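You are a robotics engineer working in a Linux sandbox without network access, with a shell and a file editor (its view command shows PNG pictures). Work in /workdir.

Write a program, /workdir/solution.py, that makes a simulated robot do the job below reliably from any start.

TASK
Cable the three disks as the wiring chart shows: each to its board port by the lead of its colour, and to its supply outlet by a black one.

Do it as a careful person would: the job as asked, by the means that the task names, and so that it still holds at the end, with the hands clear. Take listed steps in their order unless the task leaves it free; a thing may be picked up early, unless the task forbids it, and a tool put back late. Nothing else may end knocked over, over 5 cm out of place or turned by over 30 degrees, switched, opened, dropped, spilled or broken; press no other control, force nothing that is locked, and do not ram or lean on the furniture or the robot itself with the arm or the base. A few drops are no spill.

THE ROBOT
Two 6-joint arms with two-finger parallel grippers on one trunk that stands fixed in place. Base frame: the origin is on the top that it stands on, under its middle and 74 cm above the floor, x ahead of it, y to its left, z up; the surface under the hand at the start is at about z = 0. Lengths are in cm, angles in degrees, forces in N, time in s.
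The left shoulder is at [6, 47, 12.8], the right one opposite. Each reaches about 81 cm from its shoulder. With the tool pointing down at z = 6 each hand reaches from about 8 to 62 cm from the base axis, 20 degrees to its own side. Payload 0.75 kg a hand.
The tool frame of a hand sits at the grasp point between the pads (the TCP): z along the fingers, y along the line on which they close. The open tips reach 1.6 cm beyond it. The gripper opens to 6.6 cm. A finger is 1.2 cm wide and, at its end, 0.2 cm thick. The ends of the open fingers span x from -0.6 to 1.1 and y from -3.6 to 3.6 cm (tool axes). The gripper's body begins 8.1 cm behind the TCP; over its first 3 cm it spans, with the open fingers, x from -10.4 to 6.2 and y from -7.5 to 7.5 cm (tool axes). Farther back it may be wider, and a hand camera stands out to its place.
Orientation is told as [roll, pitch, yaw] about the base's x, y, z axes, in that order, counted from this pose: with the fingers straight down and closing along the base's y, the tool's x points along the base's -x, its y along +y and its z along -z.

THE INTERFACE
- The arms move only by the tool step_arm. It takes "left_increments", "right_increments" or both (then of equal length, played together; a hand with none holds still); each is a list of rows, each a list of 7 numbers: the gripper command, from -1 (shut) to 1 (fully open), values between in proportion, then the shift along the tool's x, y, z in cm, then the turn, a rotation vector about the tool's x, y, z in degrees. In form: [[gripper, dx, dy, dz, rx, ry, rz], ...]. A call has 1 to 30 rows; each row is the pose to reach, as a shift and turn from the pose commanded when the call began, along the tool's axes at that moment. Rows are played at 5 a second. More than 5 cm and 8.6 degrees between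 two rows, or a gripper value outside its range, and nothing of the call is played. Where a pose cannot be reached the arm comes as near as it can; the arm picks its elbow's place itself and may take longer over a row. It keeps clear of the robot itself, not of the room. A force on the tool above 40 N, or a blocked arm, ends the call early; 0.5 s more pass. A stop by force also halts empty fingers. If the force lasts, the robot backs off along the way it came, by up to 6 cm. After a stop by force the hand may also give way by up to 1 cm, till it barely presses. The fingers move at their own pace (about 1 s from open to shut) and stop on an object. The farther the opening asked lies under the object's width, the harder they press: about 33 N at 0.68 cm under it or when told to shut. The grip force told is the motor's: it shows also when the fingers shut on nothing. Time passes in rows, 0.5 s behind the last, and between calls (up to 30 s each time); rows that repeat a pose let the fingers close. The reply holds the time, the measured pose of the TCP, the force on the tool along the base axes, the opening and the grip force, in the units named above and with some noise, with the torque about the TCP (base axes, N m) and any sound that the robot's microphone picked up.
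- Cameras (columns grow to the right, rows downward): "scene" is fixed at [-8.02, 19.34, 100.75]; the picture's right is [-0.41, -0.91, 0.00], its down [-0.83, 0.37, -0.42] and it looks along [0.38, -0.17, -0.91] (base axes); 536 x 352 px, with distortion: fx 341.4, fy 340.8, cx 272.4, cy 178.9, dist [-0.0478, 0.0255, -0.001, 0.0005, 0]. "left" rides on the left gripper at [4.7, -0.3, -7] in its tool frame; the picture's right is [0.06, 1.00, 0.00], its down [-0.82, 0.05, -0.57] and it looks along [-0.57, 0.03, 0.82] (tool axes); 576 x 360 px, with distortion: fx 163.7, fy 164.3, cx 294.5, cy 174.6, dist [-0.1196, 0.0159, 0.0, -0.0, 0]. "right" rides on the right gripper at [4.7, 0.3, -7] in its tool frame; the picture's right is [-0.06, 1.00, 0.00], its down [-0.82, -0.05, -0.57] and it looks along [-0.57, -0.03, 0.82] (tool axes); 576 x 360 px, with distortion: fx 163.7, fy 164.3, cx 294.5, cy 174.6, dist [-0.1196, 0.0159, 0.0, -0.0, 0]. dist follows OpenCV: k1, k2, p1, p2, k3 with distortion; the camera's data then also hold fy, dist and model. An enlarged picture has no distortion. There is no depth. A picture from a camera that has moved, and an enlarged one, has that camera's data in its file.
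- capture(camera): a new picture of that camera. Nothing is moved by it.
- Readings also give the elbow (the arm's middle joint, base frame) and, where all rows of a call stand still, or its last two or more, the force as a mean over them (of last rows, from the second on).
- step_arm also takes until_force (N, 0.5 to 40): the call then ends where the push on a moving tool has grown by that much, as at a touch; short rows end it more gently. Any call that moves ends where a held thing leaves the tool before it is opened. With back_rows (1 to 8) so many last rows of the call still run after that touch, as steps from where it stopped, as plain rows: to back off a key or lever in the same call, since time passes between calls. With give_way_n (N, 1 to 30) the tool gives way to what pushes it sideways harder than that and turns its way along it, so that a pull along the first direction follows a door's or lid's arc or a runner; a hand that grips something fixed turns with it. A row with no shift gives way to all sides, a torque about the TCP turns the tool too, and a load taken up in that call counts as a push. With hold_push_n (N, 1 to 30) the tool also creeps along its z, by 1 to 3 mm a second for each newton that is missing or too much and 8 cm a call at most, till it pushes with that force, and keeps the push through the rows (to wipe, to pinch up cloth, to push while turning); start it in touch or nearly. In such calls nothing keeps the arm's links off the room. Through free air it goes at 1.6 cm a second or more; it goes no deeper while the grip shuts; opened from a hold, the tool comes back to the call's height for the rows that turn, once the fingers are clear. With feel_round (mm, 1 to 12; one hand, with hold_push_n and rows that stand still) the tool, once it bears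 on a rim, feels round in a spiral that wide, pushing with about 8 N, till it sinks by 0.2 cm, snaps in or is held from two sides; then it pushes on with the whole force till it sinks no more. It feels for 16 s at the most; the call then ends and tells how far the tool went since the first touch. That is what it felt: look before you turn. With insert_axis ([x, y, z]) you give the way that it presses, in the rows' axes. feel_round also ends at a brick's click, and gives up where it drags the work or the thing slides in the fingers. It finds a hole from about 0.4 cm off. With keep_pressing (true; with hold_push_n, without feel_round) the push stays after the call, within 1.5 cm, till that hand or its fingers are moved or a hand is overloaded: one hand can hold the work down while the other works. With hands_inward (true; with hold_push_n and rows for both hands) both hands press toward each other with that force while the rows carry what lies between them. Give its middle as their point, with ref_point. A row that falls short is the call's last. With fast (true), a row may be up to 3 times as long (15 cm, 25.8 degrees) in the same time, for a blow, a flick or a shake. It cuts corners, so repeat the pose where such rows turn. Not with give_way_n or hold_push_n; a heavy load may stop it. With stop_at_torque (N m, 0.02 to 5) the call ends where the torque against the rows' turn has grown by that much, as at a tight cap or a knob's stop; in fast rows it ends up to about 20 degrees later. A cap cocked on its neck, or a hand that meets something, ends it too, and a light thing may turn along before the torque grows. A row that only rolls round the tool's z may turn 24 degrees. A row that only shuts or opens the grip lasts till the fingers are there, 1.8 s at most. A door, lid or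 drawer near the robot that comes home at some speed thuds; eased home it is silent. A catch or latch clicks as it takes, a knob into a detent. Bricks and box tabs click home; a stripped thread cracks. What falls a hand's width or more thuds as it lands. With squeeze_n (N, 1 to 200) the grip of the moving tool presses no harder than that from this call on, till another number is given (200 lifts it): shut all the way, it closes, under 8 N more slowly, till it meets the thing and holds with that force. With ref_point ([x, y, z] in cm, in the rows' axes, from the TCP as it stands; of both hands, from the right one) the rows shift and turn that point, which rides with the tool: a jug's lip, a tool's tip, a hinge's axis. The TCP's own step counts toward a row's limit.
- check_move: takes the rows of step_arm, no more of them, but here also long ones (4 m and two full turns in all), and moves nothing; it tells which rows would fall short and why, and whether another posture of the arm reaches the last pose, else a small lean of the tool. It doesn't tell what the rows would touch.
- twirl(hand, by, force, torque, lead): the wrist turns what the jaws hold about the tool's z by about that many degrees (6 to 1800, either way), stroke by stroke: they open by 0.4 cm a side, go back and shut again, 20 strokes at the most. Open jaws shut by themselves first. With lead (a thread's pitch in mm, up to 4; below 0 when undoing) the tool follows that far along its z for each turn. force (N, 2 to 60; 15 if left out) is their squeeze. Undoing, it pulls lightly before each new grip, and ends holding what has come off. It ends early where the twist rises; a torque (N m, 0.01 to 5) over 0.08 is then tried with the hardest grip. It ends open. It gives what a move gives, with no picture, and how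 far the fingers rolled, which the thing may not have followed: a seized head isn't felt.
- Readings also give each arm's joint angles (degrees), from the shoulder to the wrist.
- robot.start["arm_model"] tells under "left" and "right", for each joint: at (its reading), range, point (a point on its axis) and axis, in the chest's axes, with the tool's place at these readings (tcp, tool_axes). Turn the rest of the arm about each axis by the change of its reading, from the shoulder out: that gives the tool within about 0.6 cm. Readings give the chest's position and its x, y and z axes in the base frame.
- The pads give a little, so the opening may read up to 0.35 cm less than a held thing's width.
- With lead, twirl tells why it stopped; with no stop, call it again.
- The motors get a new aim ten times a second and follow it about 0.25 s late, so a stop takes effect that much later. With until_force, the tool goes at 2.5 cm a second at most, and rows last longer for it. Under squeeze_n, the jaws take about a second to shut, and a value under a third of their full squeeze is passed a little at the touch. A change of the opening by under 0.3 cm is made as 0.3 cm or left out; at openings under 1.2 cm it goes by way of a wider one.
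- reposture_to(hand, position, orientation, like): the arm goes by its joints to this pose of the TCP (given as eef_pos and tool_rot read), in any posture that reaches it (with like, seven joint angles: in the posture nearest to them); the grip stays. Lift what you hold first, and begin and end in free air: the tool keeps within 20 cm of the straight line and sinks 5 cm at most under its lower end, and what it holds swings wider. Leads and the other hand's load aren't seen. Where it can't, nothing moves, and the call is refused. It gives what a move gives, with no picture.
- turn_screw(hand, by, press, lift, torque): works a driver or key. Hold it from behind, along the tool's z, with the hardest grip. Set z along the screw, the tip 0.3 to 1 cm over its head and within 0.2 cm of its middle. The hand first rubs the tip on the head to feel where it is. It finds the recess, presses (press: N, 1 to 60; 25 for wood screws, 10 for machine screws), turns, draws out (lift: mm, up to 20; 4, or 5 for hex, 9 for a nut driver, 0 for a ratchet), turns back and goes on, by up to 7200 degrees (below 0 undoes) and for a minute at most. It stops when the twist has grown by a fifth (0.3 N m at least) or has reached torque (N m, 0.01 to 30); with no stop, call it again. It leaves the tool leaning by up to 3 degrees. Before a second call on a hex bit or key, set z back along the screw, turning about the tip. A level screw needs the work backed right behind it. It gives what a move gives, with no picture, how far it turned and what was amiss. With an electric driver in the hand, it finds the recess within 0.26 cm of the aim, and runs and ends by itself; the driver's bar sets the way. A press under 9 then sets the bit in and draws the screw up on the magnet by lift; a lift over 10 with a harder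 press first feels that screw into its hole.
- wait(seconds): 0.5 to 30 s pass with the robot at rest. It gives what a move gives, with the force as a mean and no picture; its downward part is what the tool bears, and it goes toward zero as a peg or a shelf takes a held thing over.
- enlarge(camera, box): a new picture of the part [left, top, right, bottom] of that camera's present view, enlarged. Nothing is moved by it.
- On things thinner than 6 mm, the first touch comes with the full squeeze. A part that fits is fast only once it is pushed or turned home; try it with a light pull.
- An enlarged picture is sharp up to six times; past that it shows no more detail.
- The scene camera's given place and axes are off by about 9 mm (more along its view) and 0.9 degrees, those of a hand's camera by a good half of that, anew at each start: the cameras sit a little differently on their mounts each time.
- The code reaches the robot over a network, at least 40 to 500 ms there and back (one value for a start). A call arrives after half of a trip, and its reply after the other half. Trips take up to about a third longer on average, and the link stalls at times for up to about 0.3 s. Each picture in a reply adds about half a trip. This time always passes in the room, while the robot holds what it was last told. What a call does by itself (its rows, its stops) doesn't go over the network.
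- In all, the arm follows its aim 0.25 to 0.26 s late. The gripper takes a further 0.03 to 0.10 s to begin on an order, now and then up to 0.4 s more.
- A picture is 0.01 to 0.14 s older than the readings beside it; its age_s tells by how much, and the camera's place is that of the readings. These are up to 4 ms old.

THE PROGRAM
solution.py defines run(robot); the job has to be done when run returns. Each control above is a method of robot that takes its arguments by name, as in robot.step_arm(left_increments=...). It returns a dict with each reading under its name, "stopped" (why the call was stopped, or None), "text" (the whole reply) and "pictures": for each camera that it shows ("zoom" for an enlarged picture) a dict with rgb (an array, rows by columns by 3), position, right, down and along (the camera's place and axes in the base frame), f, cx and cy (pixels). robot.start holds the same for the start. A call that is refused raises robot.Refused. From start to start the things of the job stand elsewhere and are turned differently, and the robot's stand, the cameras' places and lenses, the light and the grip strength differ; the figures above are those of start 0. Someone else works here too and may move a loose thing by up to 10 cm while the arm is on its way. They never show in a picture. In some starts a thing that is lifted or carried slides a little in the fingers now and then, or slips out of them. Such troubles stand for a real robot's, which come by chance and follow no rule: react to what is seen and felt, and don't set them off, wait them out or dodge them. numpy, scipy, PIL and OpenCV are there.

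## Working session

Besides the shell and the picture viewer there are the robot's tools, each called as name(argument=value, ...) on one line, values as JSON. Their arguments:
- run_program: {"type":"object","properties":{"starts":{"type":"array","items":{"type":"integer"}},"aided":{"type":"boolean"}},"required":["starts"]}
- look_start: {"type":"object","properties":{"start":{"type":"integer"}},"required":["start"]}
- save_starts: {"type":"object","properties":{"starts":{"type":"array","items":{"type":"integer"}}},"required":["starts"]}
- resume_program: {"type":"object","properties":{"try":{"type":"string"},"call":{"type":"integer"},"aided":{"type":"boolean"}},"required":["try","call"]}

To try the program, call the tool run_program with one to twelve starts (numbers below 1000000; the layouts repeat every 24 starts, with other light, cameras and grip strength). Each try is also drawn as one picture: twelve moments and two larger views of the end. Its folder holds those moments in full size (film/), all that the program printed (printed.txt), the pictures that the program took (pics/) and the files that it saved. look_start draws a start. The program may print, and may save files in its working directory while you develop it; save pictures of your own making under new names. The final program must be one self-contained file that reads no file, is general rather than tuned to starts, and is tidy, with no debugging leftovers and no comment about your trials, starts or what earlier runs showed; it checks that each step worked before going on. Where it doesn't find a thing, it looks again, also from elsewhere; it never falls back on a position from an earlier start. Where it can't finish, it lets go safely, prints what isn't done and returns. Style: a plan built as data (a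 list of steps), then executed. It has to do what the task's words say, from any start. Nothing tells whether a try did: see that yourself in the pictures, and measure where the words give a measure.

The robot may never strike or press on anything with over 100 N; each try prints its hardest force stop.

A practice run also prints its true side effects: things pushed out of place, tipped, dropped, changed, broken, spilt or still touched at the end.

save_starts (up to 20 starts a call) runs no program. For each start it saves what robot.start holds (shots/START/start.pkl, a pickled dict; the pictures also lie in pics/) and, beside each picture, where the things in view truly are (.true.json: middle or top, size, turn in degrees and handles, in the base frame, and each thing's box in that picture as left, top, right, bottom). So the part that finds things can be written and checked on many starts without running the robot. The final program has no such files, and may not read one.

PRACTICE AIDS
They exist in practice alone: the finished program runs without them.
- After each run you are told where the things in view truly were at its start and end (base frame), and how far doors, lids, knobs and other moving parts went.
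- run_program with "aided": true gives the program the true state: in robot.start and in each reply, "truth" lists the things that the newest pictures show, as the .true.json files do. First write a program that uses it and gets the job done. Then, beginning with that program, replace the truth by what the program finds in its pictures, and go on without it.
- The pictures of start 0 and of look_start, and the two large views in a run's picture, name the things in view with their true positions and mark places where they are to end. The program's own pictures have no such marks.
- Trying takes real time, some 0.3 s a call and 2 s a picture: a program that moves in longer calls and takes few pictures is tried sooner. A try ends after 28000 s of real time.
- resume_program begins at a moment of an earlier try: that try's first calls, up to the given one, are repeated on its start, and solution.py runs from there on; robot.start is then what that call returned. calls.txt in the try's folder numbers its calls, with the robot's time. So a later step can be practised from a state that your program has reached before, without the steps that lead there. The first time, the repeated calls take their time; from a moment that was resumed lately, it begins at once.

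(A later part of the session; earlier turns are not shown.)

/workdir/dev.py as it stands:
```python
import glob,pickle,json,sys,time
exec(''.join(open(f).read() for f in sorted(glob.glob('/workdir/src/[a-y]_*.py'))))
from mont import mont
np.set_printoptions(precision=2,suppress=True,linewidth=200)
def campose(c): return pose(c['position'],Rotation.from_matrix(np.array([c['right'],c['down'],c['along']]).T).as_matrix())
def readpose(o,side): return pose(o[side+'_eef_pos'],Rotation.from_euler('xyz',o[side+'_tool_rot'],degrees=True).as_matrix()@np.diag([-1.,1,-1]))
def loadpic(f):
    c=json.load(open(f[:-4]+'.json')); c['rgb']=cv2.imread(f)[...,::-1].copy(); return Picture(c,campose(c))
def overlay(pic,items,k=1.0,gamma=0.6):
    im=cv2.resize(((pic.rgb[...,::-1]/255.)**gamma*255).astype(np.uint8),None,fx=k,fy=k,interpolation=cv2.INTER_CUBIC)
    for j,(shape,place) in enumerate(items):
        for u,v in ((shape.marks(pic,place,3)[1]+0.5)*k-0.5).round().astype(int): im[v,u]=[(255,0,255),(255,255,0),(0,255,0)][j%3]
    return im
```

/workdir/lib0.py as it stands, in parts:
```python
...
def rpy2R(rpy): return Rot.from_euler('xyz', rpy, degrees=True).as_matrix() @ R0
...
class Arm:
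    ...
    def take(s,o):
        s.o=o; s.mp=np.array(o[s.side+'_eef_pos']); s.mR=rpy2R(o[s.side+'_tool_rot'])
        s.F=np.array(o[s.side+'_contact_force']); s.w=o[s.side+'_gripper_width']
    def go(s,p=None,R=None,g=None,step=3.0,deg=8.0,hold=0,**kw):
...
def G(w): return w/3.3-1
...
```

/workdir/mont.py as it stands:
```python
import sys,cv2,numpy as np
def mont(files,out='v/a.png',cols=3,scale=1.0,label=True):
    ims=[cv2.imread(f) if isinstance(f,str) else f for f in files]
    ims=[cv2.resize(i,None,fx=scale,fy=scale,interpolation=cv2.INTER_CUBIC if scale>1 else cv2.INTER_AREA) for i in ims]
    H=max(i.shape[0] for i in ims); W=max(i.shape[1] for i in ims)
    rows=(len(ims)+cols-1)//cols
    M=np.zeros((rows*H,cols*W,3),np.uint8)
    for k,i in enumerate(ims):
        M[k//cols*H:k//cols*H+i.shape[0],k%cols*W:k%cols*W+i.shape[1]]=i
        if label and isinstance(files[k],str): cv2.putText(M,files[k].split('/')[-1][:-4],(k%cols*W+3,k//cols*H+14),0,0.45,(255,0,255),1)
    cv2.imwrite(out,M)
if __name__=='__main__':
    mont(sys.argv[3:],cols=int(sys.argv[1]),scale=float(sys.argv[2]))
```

View /workdir/v/b.png

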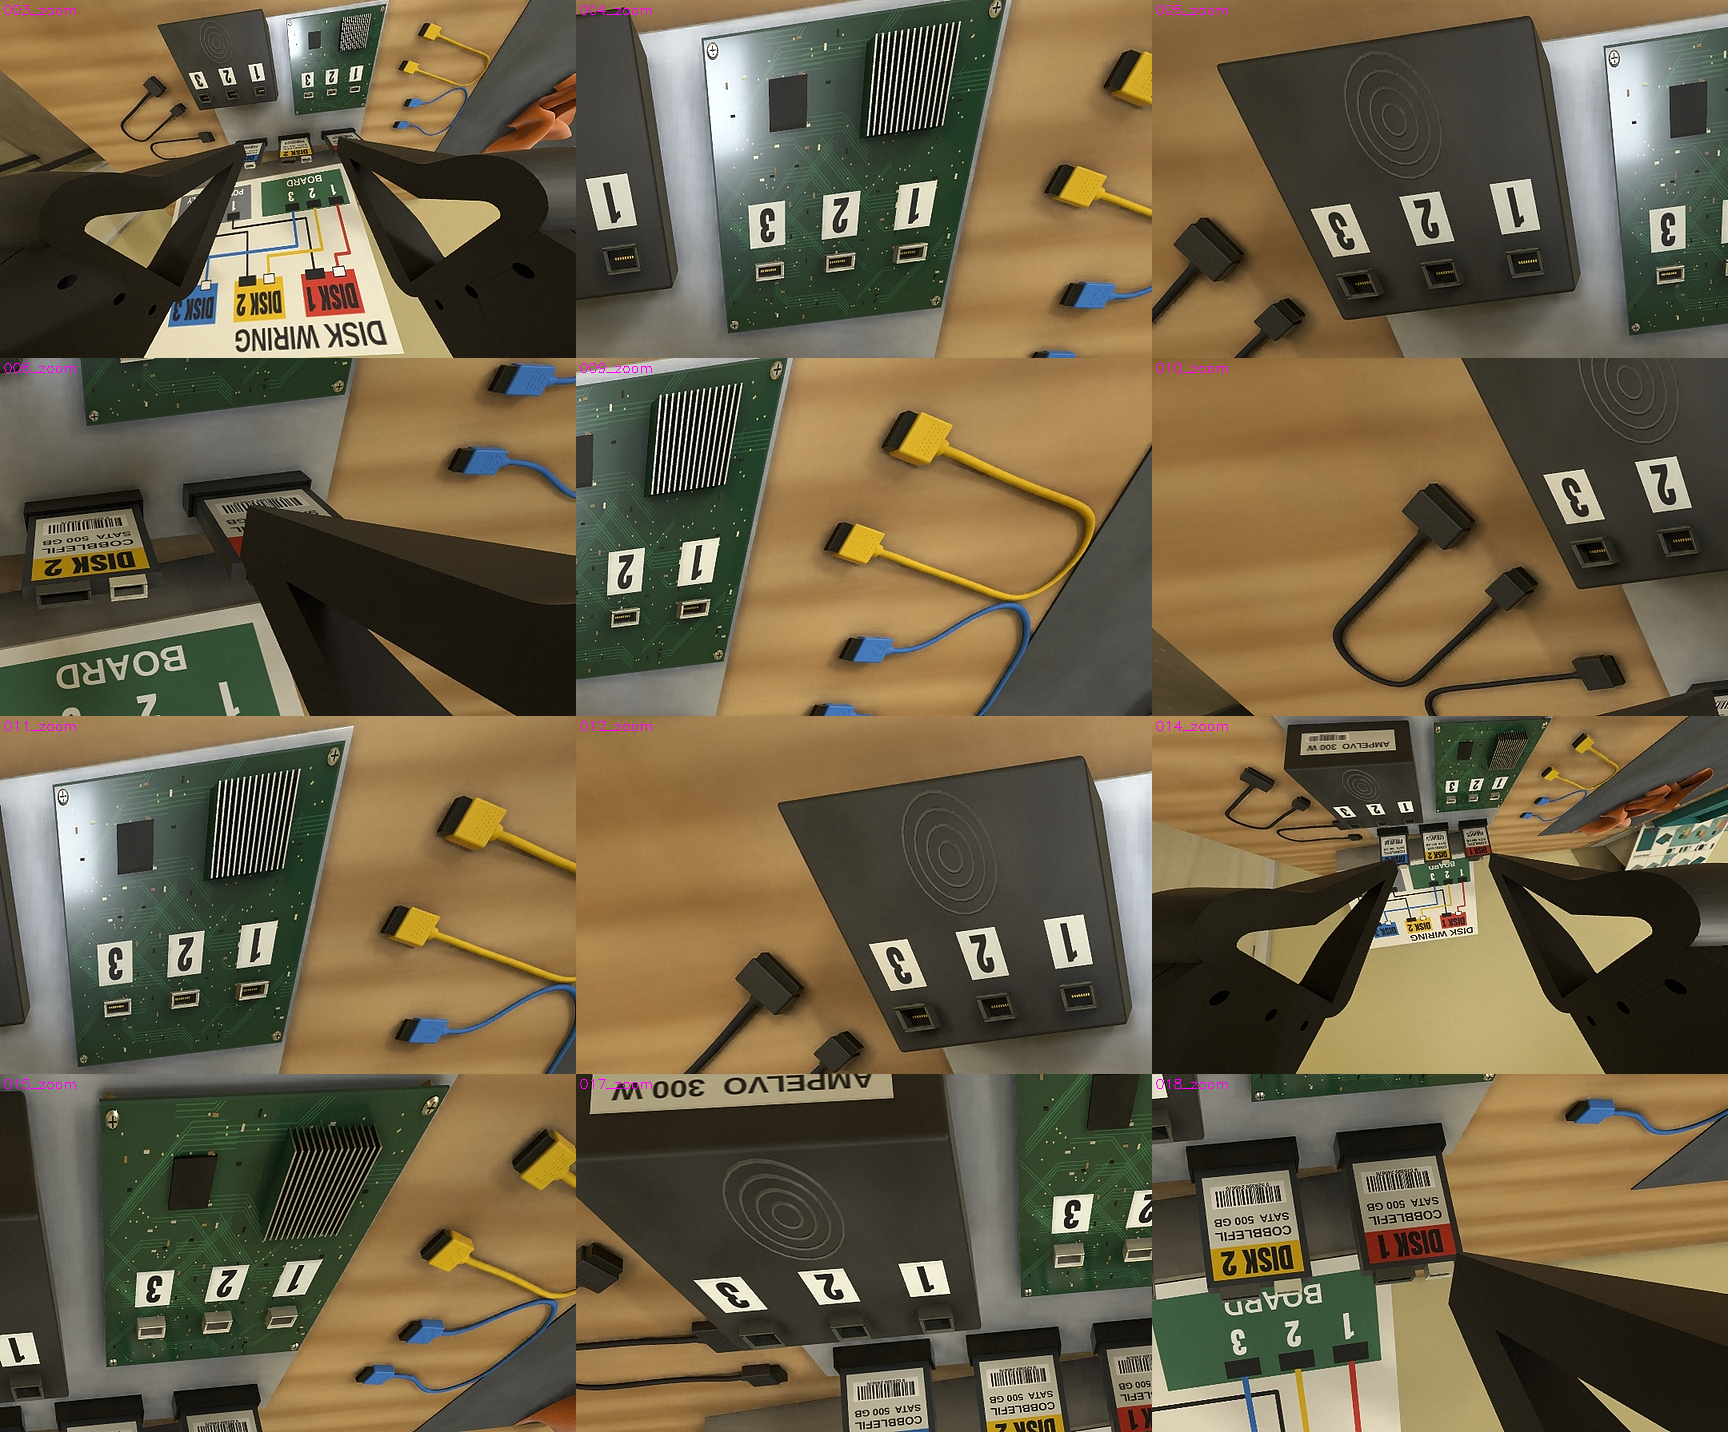

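View /workdir/v/a.png

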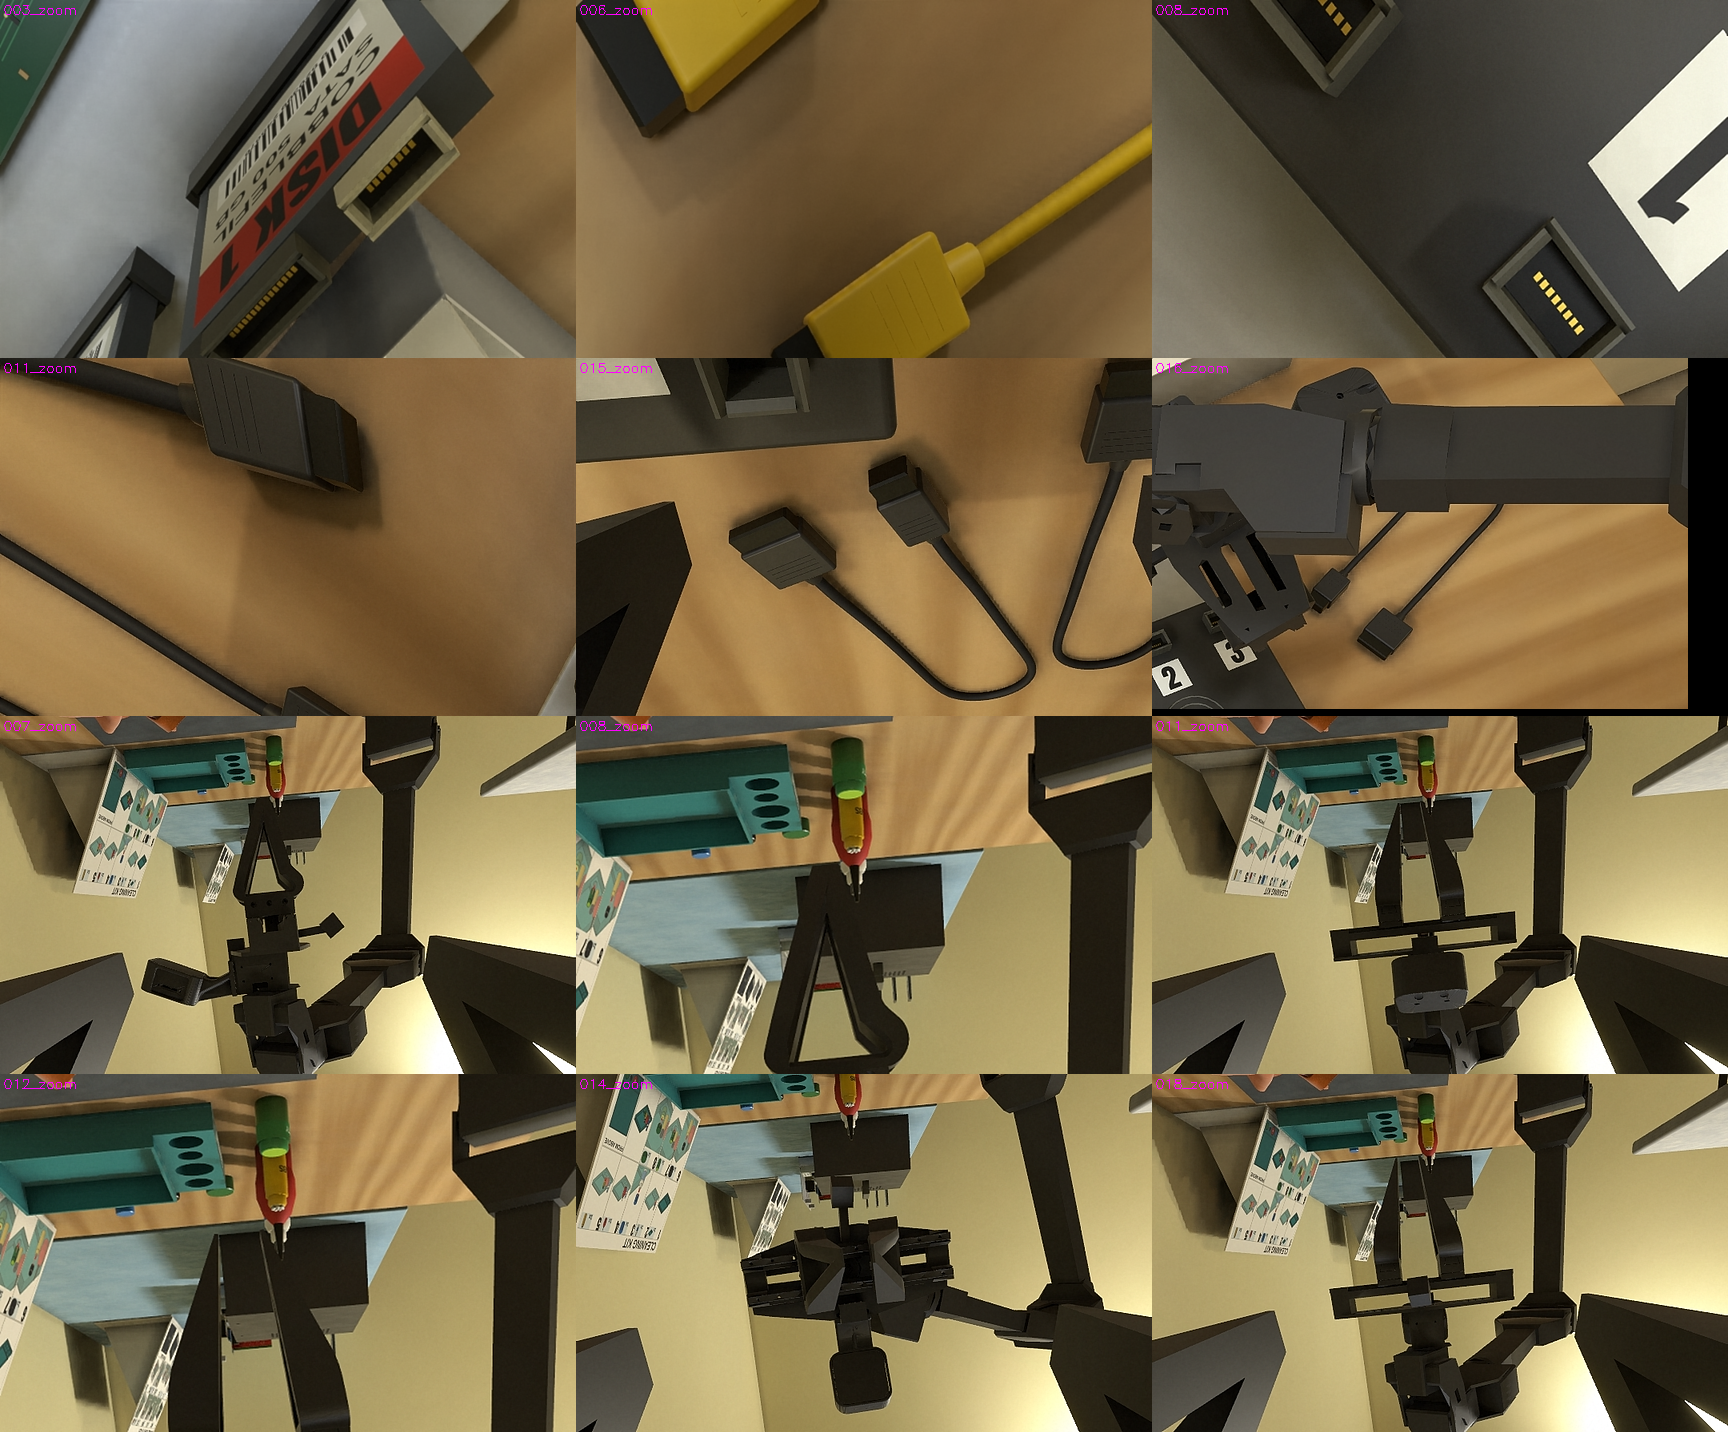

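```bash
cd /workdir && cat armfit.py && cat > x2.py <<'EOF'
def run(robot):
    out=[]
    for side,y in (('left',1),('right',-1)):
        A=Arm(robot,side)
        o=robot.reposture_to(hand=side,position=[10,y*22,16],orientation=[0,-12,0]); A.take(o); A.p=np.array([10,y*22,16.]); A.R=rpy2R([0,-12,0])
        for w in (6.6,4.0,1.6,0.0):
            o=A.go(g=G(w),hold=5)
            for box in ([204,80,384,192],[0,0,576,360]) if w in (6.6,1.6) else ([204,80,384,192],):
                z=robot.enlarge(camera=side,box=box); c=z['pictures']['zoom']
                out.append((side,w,box,{k:v for k,v in z.items() if k not in('pictures','truth')},c))
        A.go(g=1.0,hold=3)
    print(z['text'])
    print({k:v for k,v in c.items() if k!='rgb'})
    pickle.dump(out,open('fing.pkl','wb'))
EOF
cat lib0.py > solution.py; echo >> solution.py; cat x2.py >> solution.py
```

```text
from dev import *
al=pickle.load(open('cal_all.pkl','rb'))
CH={'left':Chain([6,47,12.8],-1),'right':Chain([6,-47,12.8],1)}
def grav(ch,q):
    e,w,T,ax=ch.links(q); pts=[(ch.shoulder+e)/2,(e+w)/2,w+T[:3,2]*8-T[:3,0]*0.8]; m=[0.8,0.7,0.8]; org=[ch.shoulder,ch.shoulder,e,w,w,w]; first=[0,0,1,2,2,2]
    return np.array([sum(m[k]*np.cross(pts[k]-org[j],-UP)@ax[j] for k in range(first[j],3)) for j in range(6)])*0.098
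data=[]
for s in al:
    for e in al[s]:
        if e['share']<0.55: continue
        ch=CH[e['side']]; T=readpose(e['o'],e['side']); q=ch.nearest(T,e['cmd'])
        data.append(dict(s=list(al).index(s),a=int(e['side']=='right'),ch=ch,q=q,g=grav(ch,q),dirn=np.sign(e['cmd']-e['prev']),cam=inverse(T)@e['pic'],rel=e['rel'],lag=e['cmd']-q,F=e['o'][e['side']+'_contact_force']))
def run(flex,back,bdir):
    def res(x,raw=False):
        r=[]; G=x[-18:].reshape(3,6); X=x[:-18].reshape(3,28)
        for d in data:
            y=X[d['s']]; a=y[4+12*d['a']:][:12]
            q=d['q']+(a[:6]+flex*G[0]*d['g']+back*G[1]*np.tanh(d['g']/np.array([1,.3,.2,.03,.03,.01]))+bdir*G[2]*d['dirn'])*DEG
            C=d['ch'].tool(q)@d['cam']@motion(a[6:]*[1,1,1,DEG,DEG,DEG]); E=difference(C,pose([34+y[0],-4+y[1],y[3]],rot_z(y[2]*DEG))@inverse(d['rel']))
            r.append(E/[1,1,1,DEG,DEG,DEG])
        if raw: return np.array(r)
        return np.r_[(np.array(r)/[.2,.2,.2,.4,.4,.4]).ravel(),(X[:,4:].reshape(6,12)/[2,2,2,2,2,2,.5,.5,.8,.5,.5,.5]).ravel(),X[:,3]/0.5,G.ravel()/3]
    s=least_squares(res,np.zeros(3*28+18),max_nfev=8); r=res(s.x,True); print(flex,back,bdir,'rms',r.std(0)); return s.x
for c in ((0,0,0),(1,0,0),(1,1,1)):
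    x=run(*c)
    if c[0]: print(x[-18:].reshape(3,6))
X=x[:-18].reshape(3,28); print(X[:,:4]); print(X[:,4:].reshape(6,12))
for j in range(6):
    l=np.array([d['lag'][j]/DEG for d in data]); A=np.array([[d['dirn'][j],d['g'][j],1] for d in data]); c=np.linalg.lstsq(A,l,rcond=None)[0]; print(j,'lag',c,(l-A@c).std().round(2),'g range',A[:,1].min().round(2),A[:,1].max().round(2))
```

run_program(starts=[0,2,7], aided=true)

```text
start 0: the program ran to its end; ended at 32 s after 24 calls; force stops 0; side effects: none; picture: runs/015_start0/film.png
truly, at the start (base frame, cm): red data lead middle [11.9, 16.0, 0.2]; red data plug middle [11.5, 6.5, 0.4], turned 102.0 degrees; red data plug middle [16.2, 7.5, 0.4], turned 102.0 degrees; black power lead middle [15.4, -26.2, 0.3]; black power plug middle [12.4, -17.1, 0.4], turned -86.0 degrees; black power plug middle [17.2, -16.8, 0.6], turned -86.0 degrees; yellow data lead middle [33.0, 27.6, 0.2]; yellow data plug middle [27.8, 19.7, 0.4], turned 71.0 degrees; yellow data plug middle [32.3, 18.1, 0.4], turned 71.0 degrees; black power lead middle [35.9, -38.6, 0.3]; black power plug middle [30.0, -31.2, 0.4], turned -66.0 degrees; black power plug middle [34.3, -29.2, 0.6], turned -66.0 degrees; blue data lead middle [42.3, 29.7, 0.2]; blue data plug middle [38.9, 21.8, 0.4], turned 96.0 degrees; blue data plug middle [43.7, 21.0, 0.4], turned 71.0 degrees; black power lead middle [43.3, -35.7, 0.3]
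truly, at the end (base frame, cm): red data lead middle [11.9, 16.0, 0.2]; red data plug middle [11.5, 6.5, 0.4], turned 102.0 degrees; red data plug middle [16.2, 7.5, 0.4], turned 102.0 degrees; black power lead middle [15.4, -26.2, 0.3]; black power plug middle [12.4, -17.1, 0.4], turned -86.0 degrees; black power plug middle [17.2, -16.8, 0.6], turned -86.0 degrees; yellow data lead middle [33.0, 27.6, 0.2]; yellow data plug middle [27.8, 19.7, 0.4], turned 71.0 degrees; yellow data plug middle [32.3, 18.1, 0.4], turned 71.0 degrees; black power lead middle [35.9, -38.6, 0.3]; black power plug middle [30.0, -31.2, 0.4], turned -66.0 degrees; black power plug middle [34.3, -29.2, 0.6], turned -66.0 degrees; blue data lead middle [42.3, 29.7, 0.2]; blue data plug middle [38.9, 21.8, 0.4], turned 96.0 degrees; blue data plug middle [43.7, 21.0, 0.4], turned 71.0 degrees; black power lead middle [43.3, -35.7, 0.3]
left cmd [10. 22. 16.] err [ 0.02  0.02 -0.52] rot [ 1.3  0.3 -0. ] F [  1.  -10.1   2.9] w 6.6 t 3.8 J [90.0, -17.7, 0.0, 123.5, -12.0, 75.8, 92.9]
left cmd [10. 22. 16.] err [-0.02 -0.01 -0.5 ] rot [ 1.2 -0.   0. ] F [ 1.3 -7.   2.5] w 4.0 t 7.0 J [90.3, -17.7, 0.0, 123.5, -12.3, 75.9, 93.4]
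left cmd [10. 22. 16.] err [-0.02 -0.01 -0.5 ] rot [ 1.2 -0.   0. ] F [ 0.5 -7.9  1.4] w 1.61 t 9.6 J [90.3, -17.7, 0.0, 123.5, -12.3, 75.9, 93.4]
left cmd [10. 22. 16.] err [-0.02 -0.01 -0.5 ] rot [ 1.2 -0.   0. ] F [ 0.6 -6.5  0.2] w 0.0 t 12.6 J [90.3, -17.7, 0.0, 123.5, -12.3, 75.9, 93.4]
left cmd [10. 22. 16.] err [-0.02 -0.01 -0.5 ] rot [ 1.2 -0.   0. ] F [-0.1 -6.5  1. ] w 6.6 t 15.4 J [90.3, -17.7, 0.0, 123.5, -12.3, 75.9, 93.4]
right cmd [ 10. -22.  16.] err [-0.02  0.   -0.5 ] rot [-1.4  0.4  0. ] F [ 1.5 10.5  2.5] w 6.6 t 19.4 J [90.1, -17.6, 0.0, 123.4, -12.0, 75.9, 92.9]
right cmd [ 10. -22.  16.] err [-0.06  0.04 -0.54] rot [-1.3 -0.   0. ] F [ 0.3 10.1  2.1] w 4.0 t 22.6 J [90.4, -17.6, 0.0, 123.4, -12.3, 75.9, 93.5]
right cmd [ 10. -22.  16.] err [-0.07  0.04 -0.54] rot [-1.3 -0.  -0.1] F [-1.4  6.8  1. ] w 1.61 t 25.5 J [90.4, -17.6, 0.0, 123.4, -12.3, 75.9, 93.5]
right cmd [ 10. -22.  16.] err [-0.08  0.04 -0.54] rot [-1.3  0.1 -0.1] F [0.1 6.  0.9] w 0.0 t 28.6 J [90.4, -17.6, 0.0, 123.4, -12.3, 75.9, 93.5]
right cmd [ 10. -22.  16.] err [-0.06  0.03 -0.55] rot [-1.4  0.1 -0.1] F [-0.5  7.1  1. ] w 6.6 t 31.4 J [90.3, -17.6, 0.0, 123.4, -12.2, 75.9, 93.4]
2.94 times; it has an f, cx and cy of its own
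{'position': array([  3.87, -21.46,  21.33]), 'right': array([ 0.0596,  0.9982, -0.01  ]), 'down': array([ 0.6799, -0.0332,  0.7325]), 'along': array([ 0.7309, -0.0504, -0.6807]), 'f': 481.5, 'cx': 289.6, 'cy': 303.3, 'age_s': 0.037}

start 2: the program ran to its end; ended at 35 s after 24 calls; force stops 0; side effects: none; picture: runs/015_start2/film.png
truly, at the start (base frame, cm): red data lead middle [13.5, 26.8, 0.2]; red data plug middle [15.9, 17.6, 0.4], turned 119.0 degrees; red data plug middle [20.1, 19.9, 0.4], turned 119.0 degrees; black power lead middle [24.0, -39.3, 0.3]; black power plug middle [18.9, -31.3, 0.4], turned -70.0 degrees; black power plug middle [23.4, -29.7, 0.6], turned -71.0 degrees; yellow data lead middle [35.1, 26.4, 0.2]; yellow data plug middle [32.0, 17.3, 0.4], turned 86.0 degrees; yellow data plug middle [36.8, 17.0, 0.4], turned 86.0 degrees; black power lead middle [31.7, -37.3, 0.3]; black power plug middle [31.4, -27.7, 0.4], turned -102.0 degrees; black power plug middle [36.1, -29.0, 0.6], turned -104.0 degrees; blue data lead middle [44.7, 27.7, 0.2]; blue data plug middle [40.4, 19.2, 0.4], turned 78.0 degrees; blue data plug middle [45.1, 18.2, 0.4], turned 78.0 degrees; black power lead middle [49.7, -39.3, 0.3]
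truly, at the end (base frame, cm): red data lead middle [13.5, 26.8, 0.2]; red data plug middle [15.9, 17.6, 0.4], turned 119.0 degrees; red data plug middle [20.1, 19.9, 0.4], turned 119.0 degrees; black power lead middle [24.0, -39.3, 0.3]; black power plug middle [18.9, -31.3, 0.4], turned -70.0 degrees; black power plug middle [23.4, -29.7, 0.6], turned -71.0 degrees; yellow data lead middle [35.1, 26.4, 0.2]; yellow data plug middle [32.0, 17.3, 0.4], turned 86.0 degrees; yellow data plug middle [36.8, 17.0, 0.4], turned 86.0 degrees; black power lead middle [31.7, -37.3, 0.3]; black power plug middle [31.4, -27.7, 0.4], turned -102.0 degrees; black power plug middle [36.1, -29.0, 0.6], turned -104.0 degrees; blue data lead middle [44.7, 27.7, 0.2]; blue data plug middle [40.4, 19.2, 0.4], turned 78.0 degrees; blue data plug middle [45.1, 18.2, 0.4], turned 78.0 degrees; black power lead middle [49.7, -39.3, 0.3]
left cmd [10. 22. 16.] err [ 0.02 -0.07 -0.52] rot [1.3 0.1 0.3] F [  0.9 -12.    3.2] w 6.6 t 4.3 J [90.2, -17.5, 0.0, 123.3, -12.2, 75.8, 93.5]
left cmd [10. 22. 16.] err [ 0.03 -0.08 -0.57] rot [1.2 0.1 0.1] F [  0.8 -11.9   2.5] w 4.01 t 7.9 J [90.2, -17.5, 0.0, 123.5, -12.2, 75.7, 93.4]
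left cmd [10. 22. 16.] err [ 0.03 -0.02 -0.57] rot [1.4 0.1 0.2] F [ 0.8 -5.1 -2.3] w 1.6 t 11.0 J [90.2, -17.5, 0.0, 123.5, -12.2, 75.8, 93.4]
left cmd [10. 22. 16.] err [ 0.04 -0.02 -0.57] rot [1.4 0.1 0.3] F [  0.9 -11.3   1.8] w 0.0 t 14.4 J [90.2, -17.5, 0.0, 123.5, -12.2, 75.8, 93.5]
left cmd [10. 22. 16.] err [ 0.04 -0.02 -0.56] rot [1.4 0.1 0.3] F [-0.1  1.5 -0.3] w 6.6 t 17.9 J [90.2, -17.5, 0.0, 123.5, -12.3, 75.8, 93.6]
right cmd [ 10. -22.  16.] err [-0.01  0.08 -0.54] rot [-1.8  0.3 -0.2] F [ 0.9 13.3  2.4] w 6.6 t 22.0 J [90.1, -17.2, 0.0, 123.1, -12.0, 76.2, 93.2]
right cmd [ 10. -22.  16.] err [-0.03  0.08 -0.54] rot [-1.8  0.2 -0.2] F [ 0.1 10.6  1.6] w 4.01 t 25.4 J [90.2, -17.2, 0.0, 123.1, -12.1, 76.2, 93.3]
right cmd [ 10. -22.  16.] err [-0.05  0.13 -0.57] rot [-1.7  0.1 -0.3] F [ 0.  12.   3.5] w 1.6 t 28.5 J [90.3, -17.2, 0.0, 123.2, -12.2, 76.1, 93.5]
right cmd [ 10. -22.  16.] err [-0.03  0.06 -0.55] rot [-1.6 -0.  -0.2] F [ 0.  12.   3.5] w 0.0 t 31.9 J [90.4, -17.3, 0.0, 123.3, -12.3, 76.1, 93.6]
right cmd [ 10. -22.  16.] err [-0.09  0.12 -0.56] rot [-1.4  0.1 -0.2] F [-1.5 12.   2.6] w 6.56 t 35.0 J [90.4, -17.4, 0.0, 123.3, -12.2, 75.9, 93.5]
2.94 times; it has an f, cx and cy of its own
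{'position': array([  4.01, -21.39,  21.19]), 'right': array([ 0.0619,  0.9979, -0.0155]), 'down': array([ 0.6798, -0.0308,  0.7327]), 'along': array([ 0.7307, -0.0559, -0.6803]), 'f': 481.5, 'cx': 289.6, 'cy': 303.3, 'age_s': 0.085}

start 7: the program ran to its end; ended at 33 s after 24 calls; force stops 0; side effects: none; picture: runs/015_start7/film.png
truly, at the start (base frame, cm): red data lead middle [14.5, 21.3, 0.2]; red data plug middle [15.0, 11.8, 0.4], turned 107.0 degrees; red data plug middle [19.6, 13.2, 0.4], turned 107.0 degrees; black power lead middle [24.6, -40.7, 0.3]; black power plug middle [19.8, -32.4, 0.4], turned -74.0 degrees; black power plug middle [24.4, -31.1, 0.6], turned -74.0 degrees; yellow data lead middle [34.2, 21.5, 0.2]; yellow data plug middle [28.2, 14.1, 0.4], turned 65.0 degrees; yellow data plug middle [32.6, 12.1, 0.4], turned 65.0 degrees; black power lead middle [36.2, -44.6, 0.3]; black power plug middle [31.4, -36.4, 0.4], turned -75.0 degrees; black power plug middle [36.1, -35.1, 0.6], turned -75.0 degrees; blue data lead middle [42.2, 23.4, 0.2]; blue data plug middle [40.1, 14.0, 0.4], turned 98.0 degrees; blue data plug middle [44.8, 14.7, 0.4], turned 84.0 degrees; black power lead middle [45.1, -42.7, 0.3]
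truly, at the end (base frame, cm): red data lead middle [14.5, 21.3, 0.2]; red data plug middle [15.0, 11.8, 0.4], turned 107.0 degrees; red data plug middle [19.6, 13.2, 0.4], turned 107.0 degrees; black power lead middle [24.6, -40.7, 0.3]; black power plug middle [19.8, -32.4, 0.4], turned -74.0 degrees; black power plug middle [24.4, -31.1, 0.6], turned -74.0 degrees; yellow data lead middle [34.2, 21.5, 0.2]; yellow data plug middle [28.2, 14.1, 0.4], turned 65.0 degrees; yellow data plug middle [32.6, 12.1, 0.4], turned 65.0 degrees; black power lead middle [36.2, -44.6, 0.3]; black power plug middle [31.4, -36.4, 0.4], turned -75.0 degrees; black power plug middle [36.1, -35.1, 0.6], turned -75.0 degrees; blue data lead middle [42.2, 23.4, 0.2]; blue data plug middle [40.1, 14.0, 0.4], turned 98.0 degrees; blue data plug middle [44.8, 14.7, 0.4], turned 84.0 degrees; black power lead middle [45.1, -42.7, 0.3]
left cmd [10. 22. 16.] err [-0.01 -0.05 -0.55] rot [1.3 0.1 0.1] F [  0.7 -11.    3.7] w 6.6 t 4.6 J [90.2, -17.5, 0.0, 123.4, -12.2, 75.8, 93.3]
left cmd [10. 22. 16.] err [-0.01 -0.05 -0.55] rot [1.3 0.1 0.1] F [ 0.9 -7.2  1.4] w 4.0 t 7.8 J [90.3, -17.5, 0.0, 123.4, -12.2, 75.8, 93.3]
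left cmd [10. 22. 16.] err [-0.01 -0.05 -0.55] rot [1.3 0.1 0.1] F [ 1.9 -7.6  0.8] w 1.61 t 10.7 J [90.3, -17.5, 0.0, 123.4, -12.2, 75.8, 93.3]
left cmd [10. 22. 16.] err [ 0.   -0.05 -0.55] rot [1.3 0.1 0.1] F [ 1.  -7.5  1.7] w 0.0 t 13.7 J [90.3, -17.5, 0.0, 123.4, -12.2, 75.8, 93.4]
left cmd [10. 22. 16.] err [ 0.   -0.05 -0.54] rot [1.3 0.1 0.2] F [ 0.7 -7.9  0.8] w 6.55 t 16.6 J [90.3, -17.5, 0.0, 123.4, -12.2, 75.8, 93.4]
right cmd [ 10. -22.  16.] err [-0.02  0.04 -0.61] rot [-1.9  0.1 -0.2] F [ 0.1 11.5  2.8] w 6.6 t 20.5 J [90.3, -17.1, 0.0, 123.2, -12.2, 76.2, 93.4]
right cmd [ 10. -22.  16.] err [-0.05  0.   -0.66] rot [-1.5  0.1 -0.1] F [ 0.7 11.2  2.4] w 4.0 t 23.8 J [90.3, -17.5, 0.0, 123.6, -12.2, 75.8, 93.4]
right cmd [ 10. -22.  16.] err [-0.06  0.   -0.66] rot [-1.5  0.2 -0.1] F [-0.2  8.5  1.3] w 1.61 t 26.6 J [90.3, -17.5, 0.0, 123.5, -12.1, 75.8, 93.4]
right cmd [ 10. -22.  16.] err [-0.02  0.01 -0.65] rot [-1.5  0.1 -0.1] F [-0.9  9.2  1. ] w 0.0 t 29.7 J [90.3, -17.5, 0.0, 123.6, -12.3, 75.8, 93.4]
right cmd [ 10. -22.  16.] err [-0.06  0.   -0.66] rot [-1.5  0.2 -0.1] F [-1.5  8.1  1. ] w 6.55 t 32.5 J [90.3, -17.5, 0.0, 123.6, -12.2, 75.8, 93.4]
2.94 times; it has an f, cx and cy of its own
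{'position': array([  3.92, -21.47,  21.22]), 'right': array([ 0.0611,  0.998 , -0.0138]), 'down': array([ 0.6793, -0.0314,  0.7332]), 'along': array([ 0.7313, -0.0542, -0.6799]), 'f': 481.5, 'cx': 289.6, 'cy': 303.3, 'age_s': 0.032}
```

```bash
cd /workdir && python3 -c "
from dev import *
ims=[]
for s in (0,2,7):
    d=pickle.load(open(f'runs/015_start{s}/fing.pkl','rb'))
    for e in d:
        if e[0]=='left' and s==0 or (e[1]==6.6 and e[2][0]>0): ims.append(((e[4]['rgb'][...,::-1]/255.)**0.6*255).astype(np.uint8))
mont(ims,cols=3)
"
```

```text
(no output)
```

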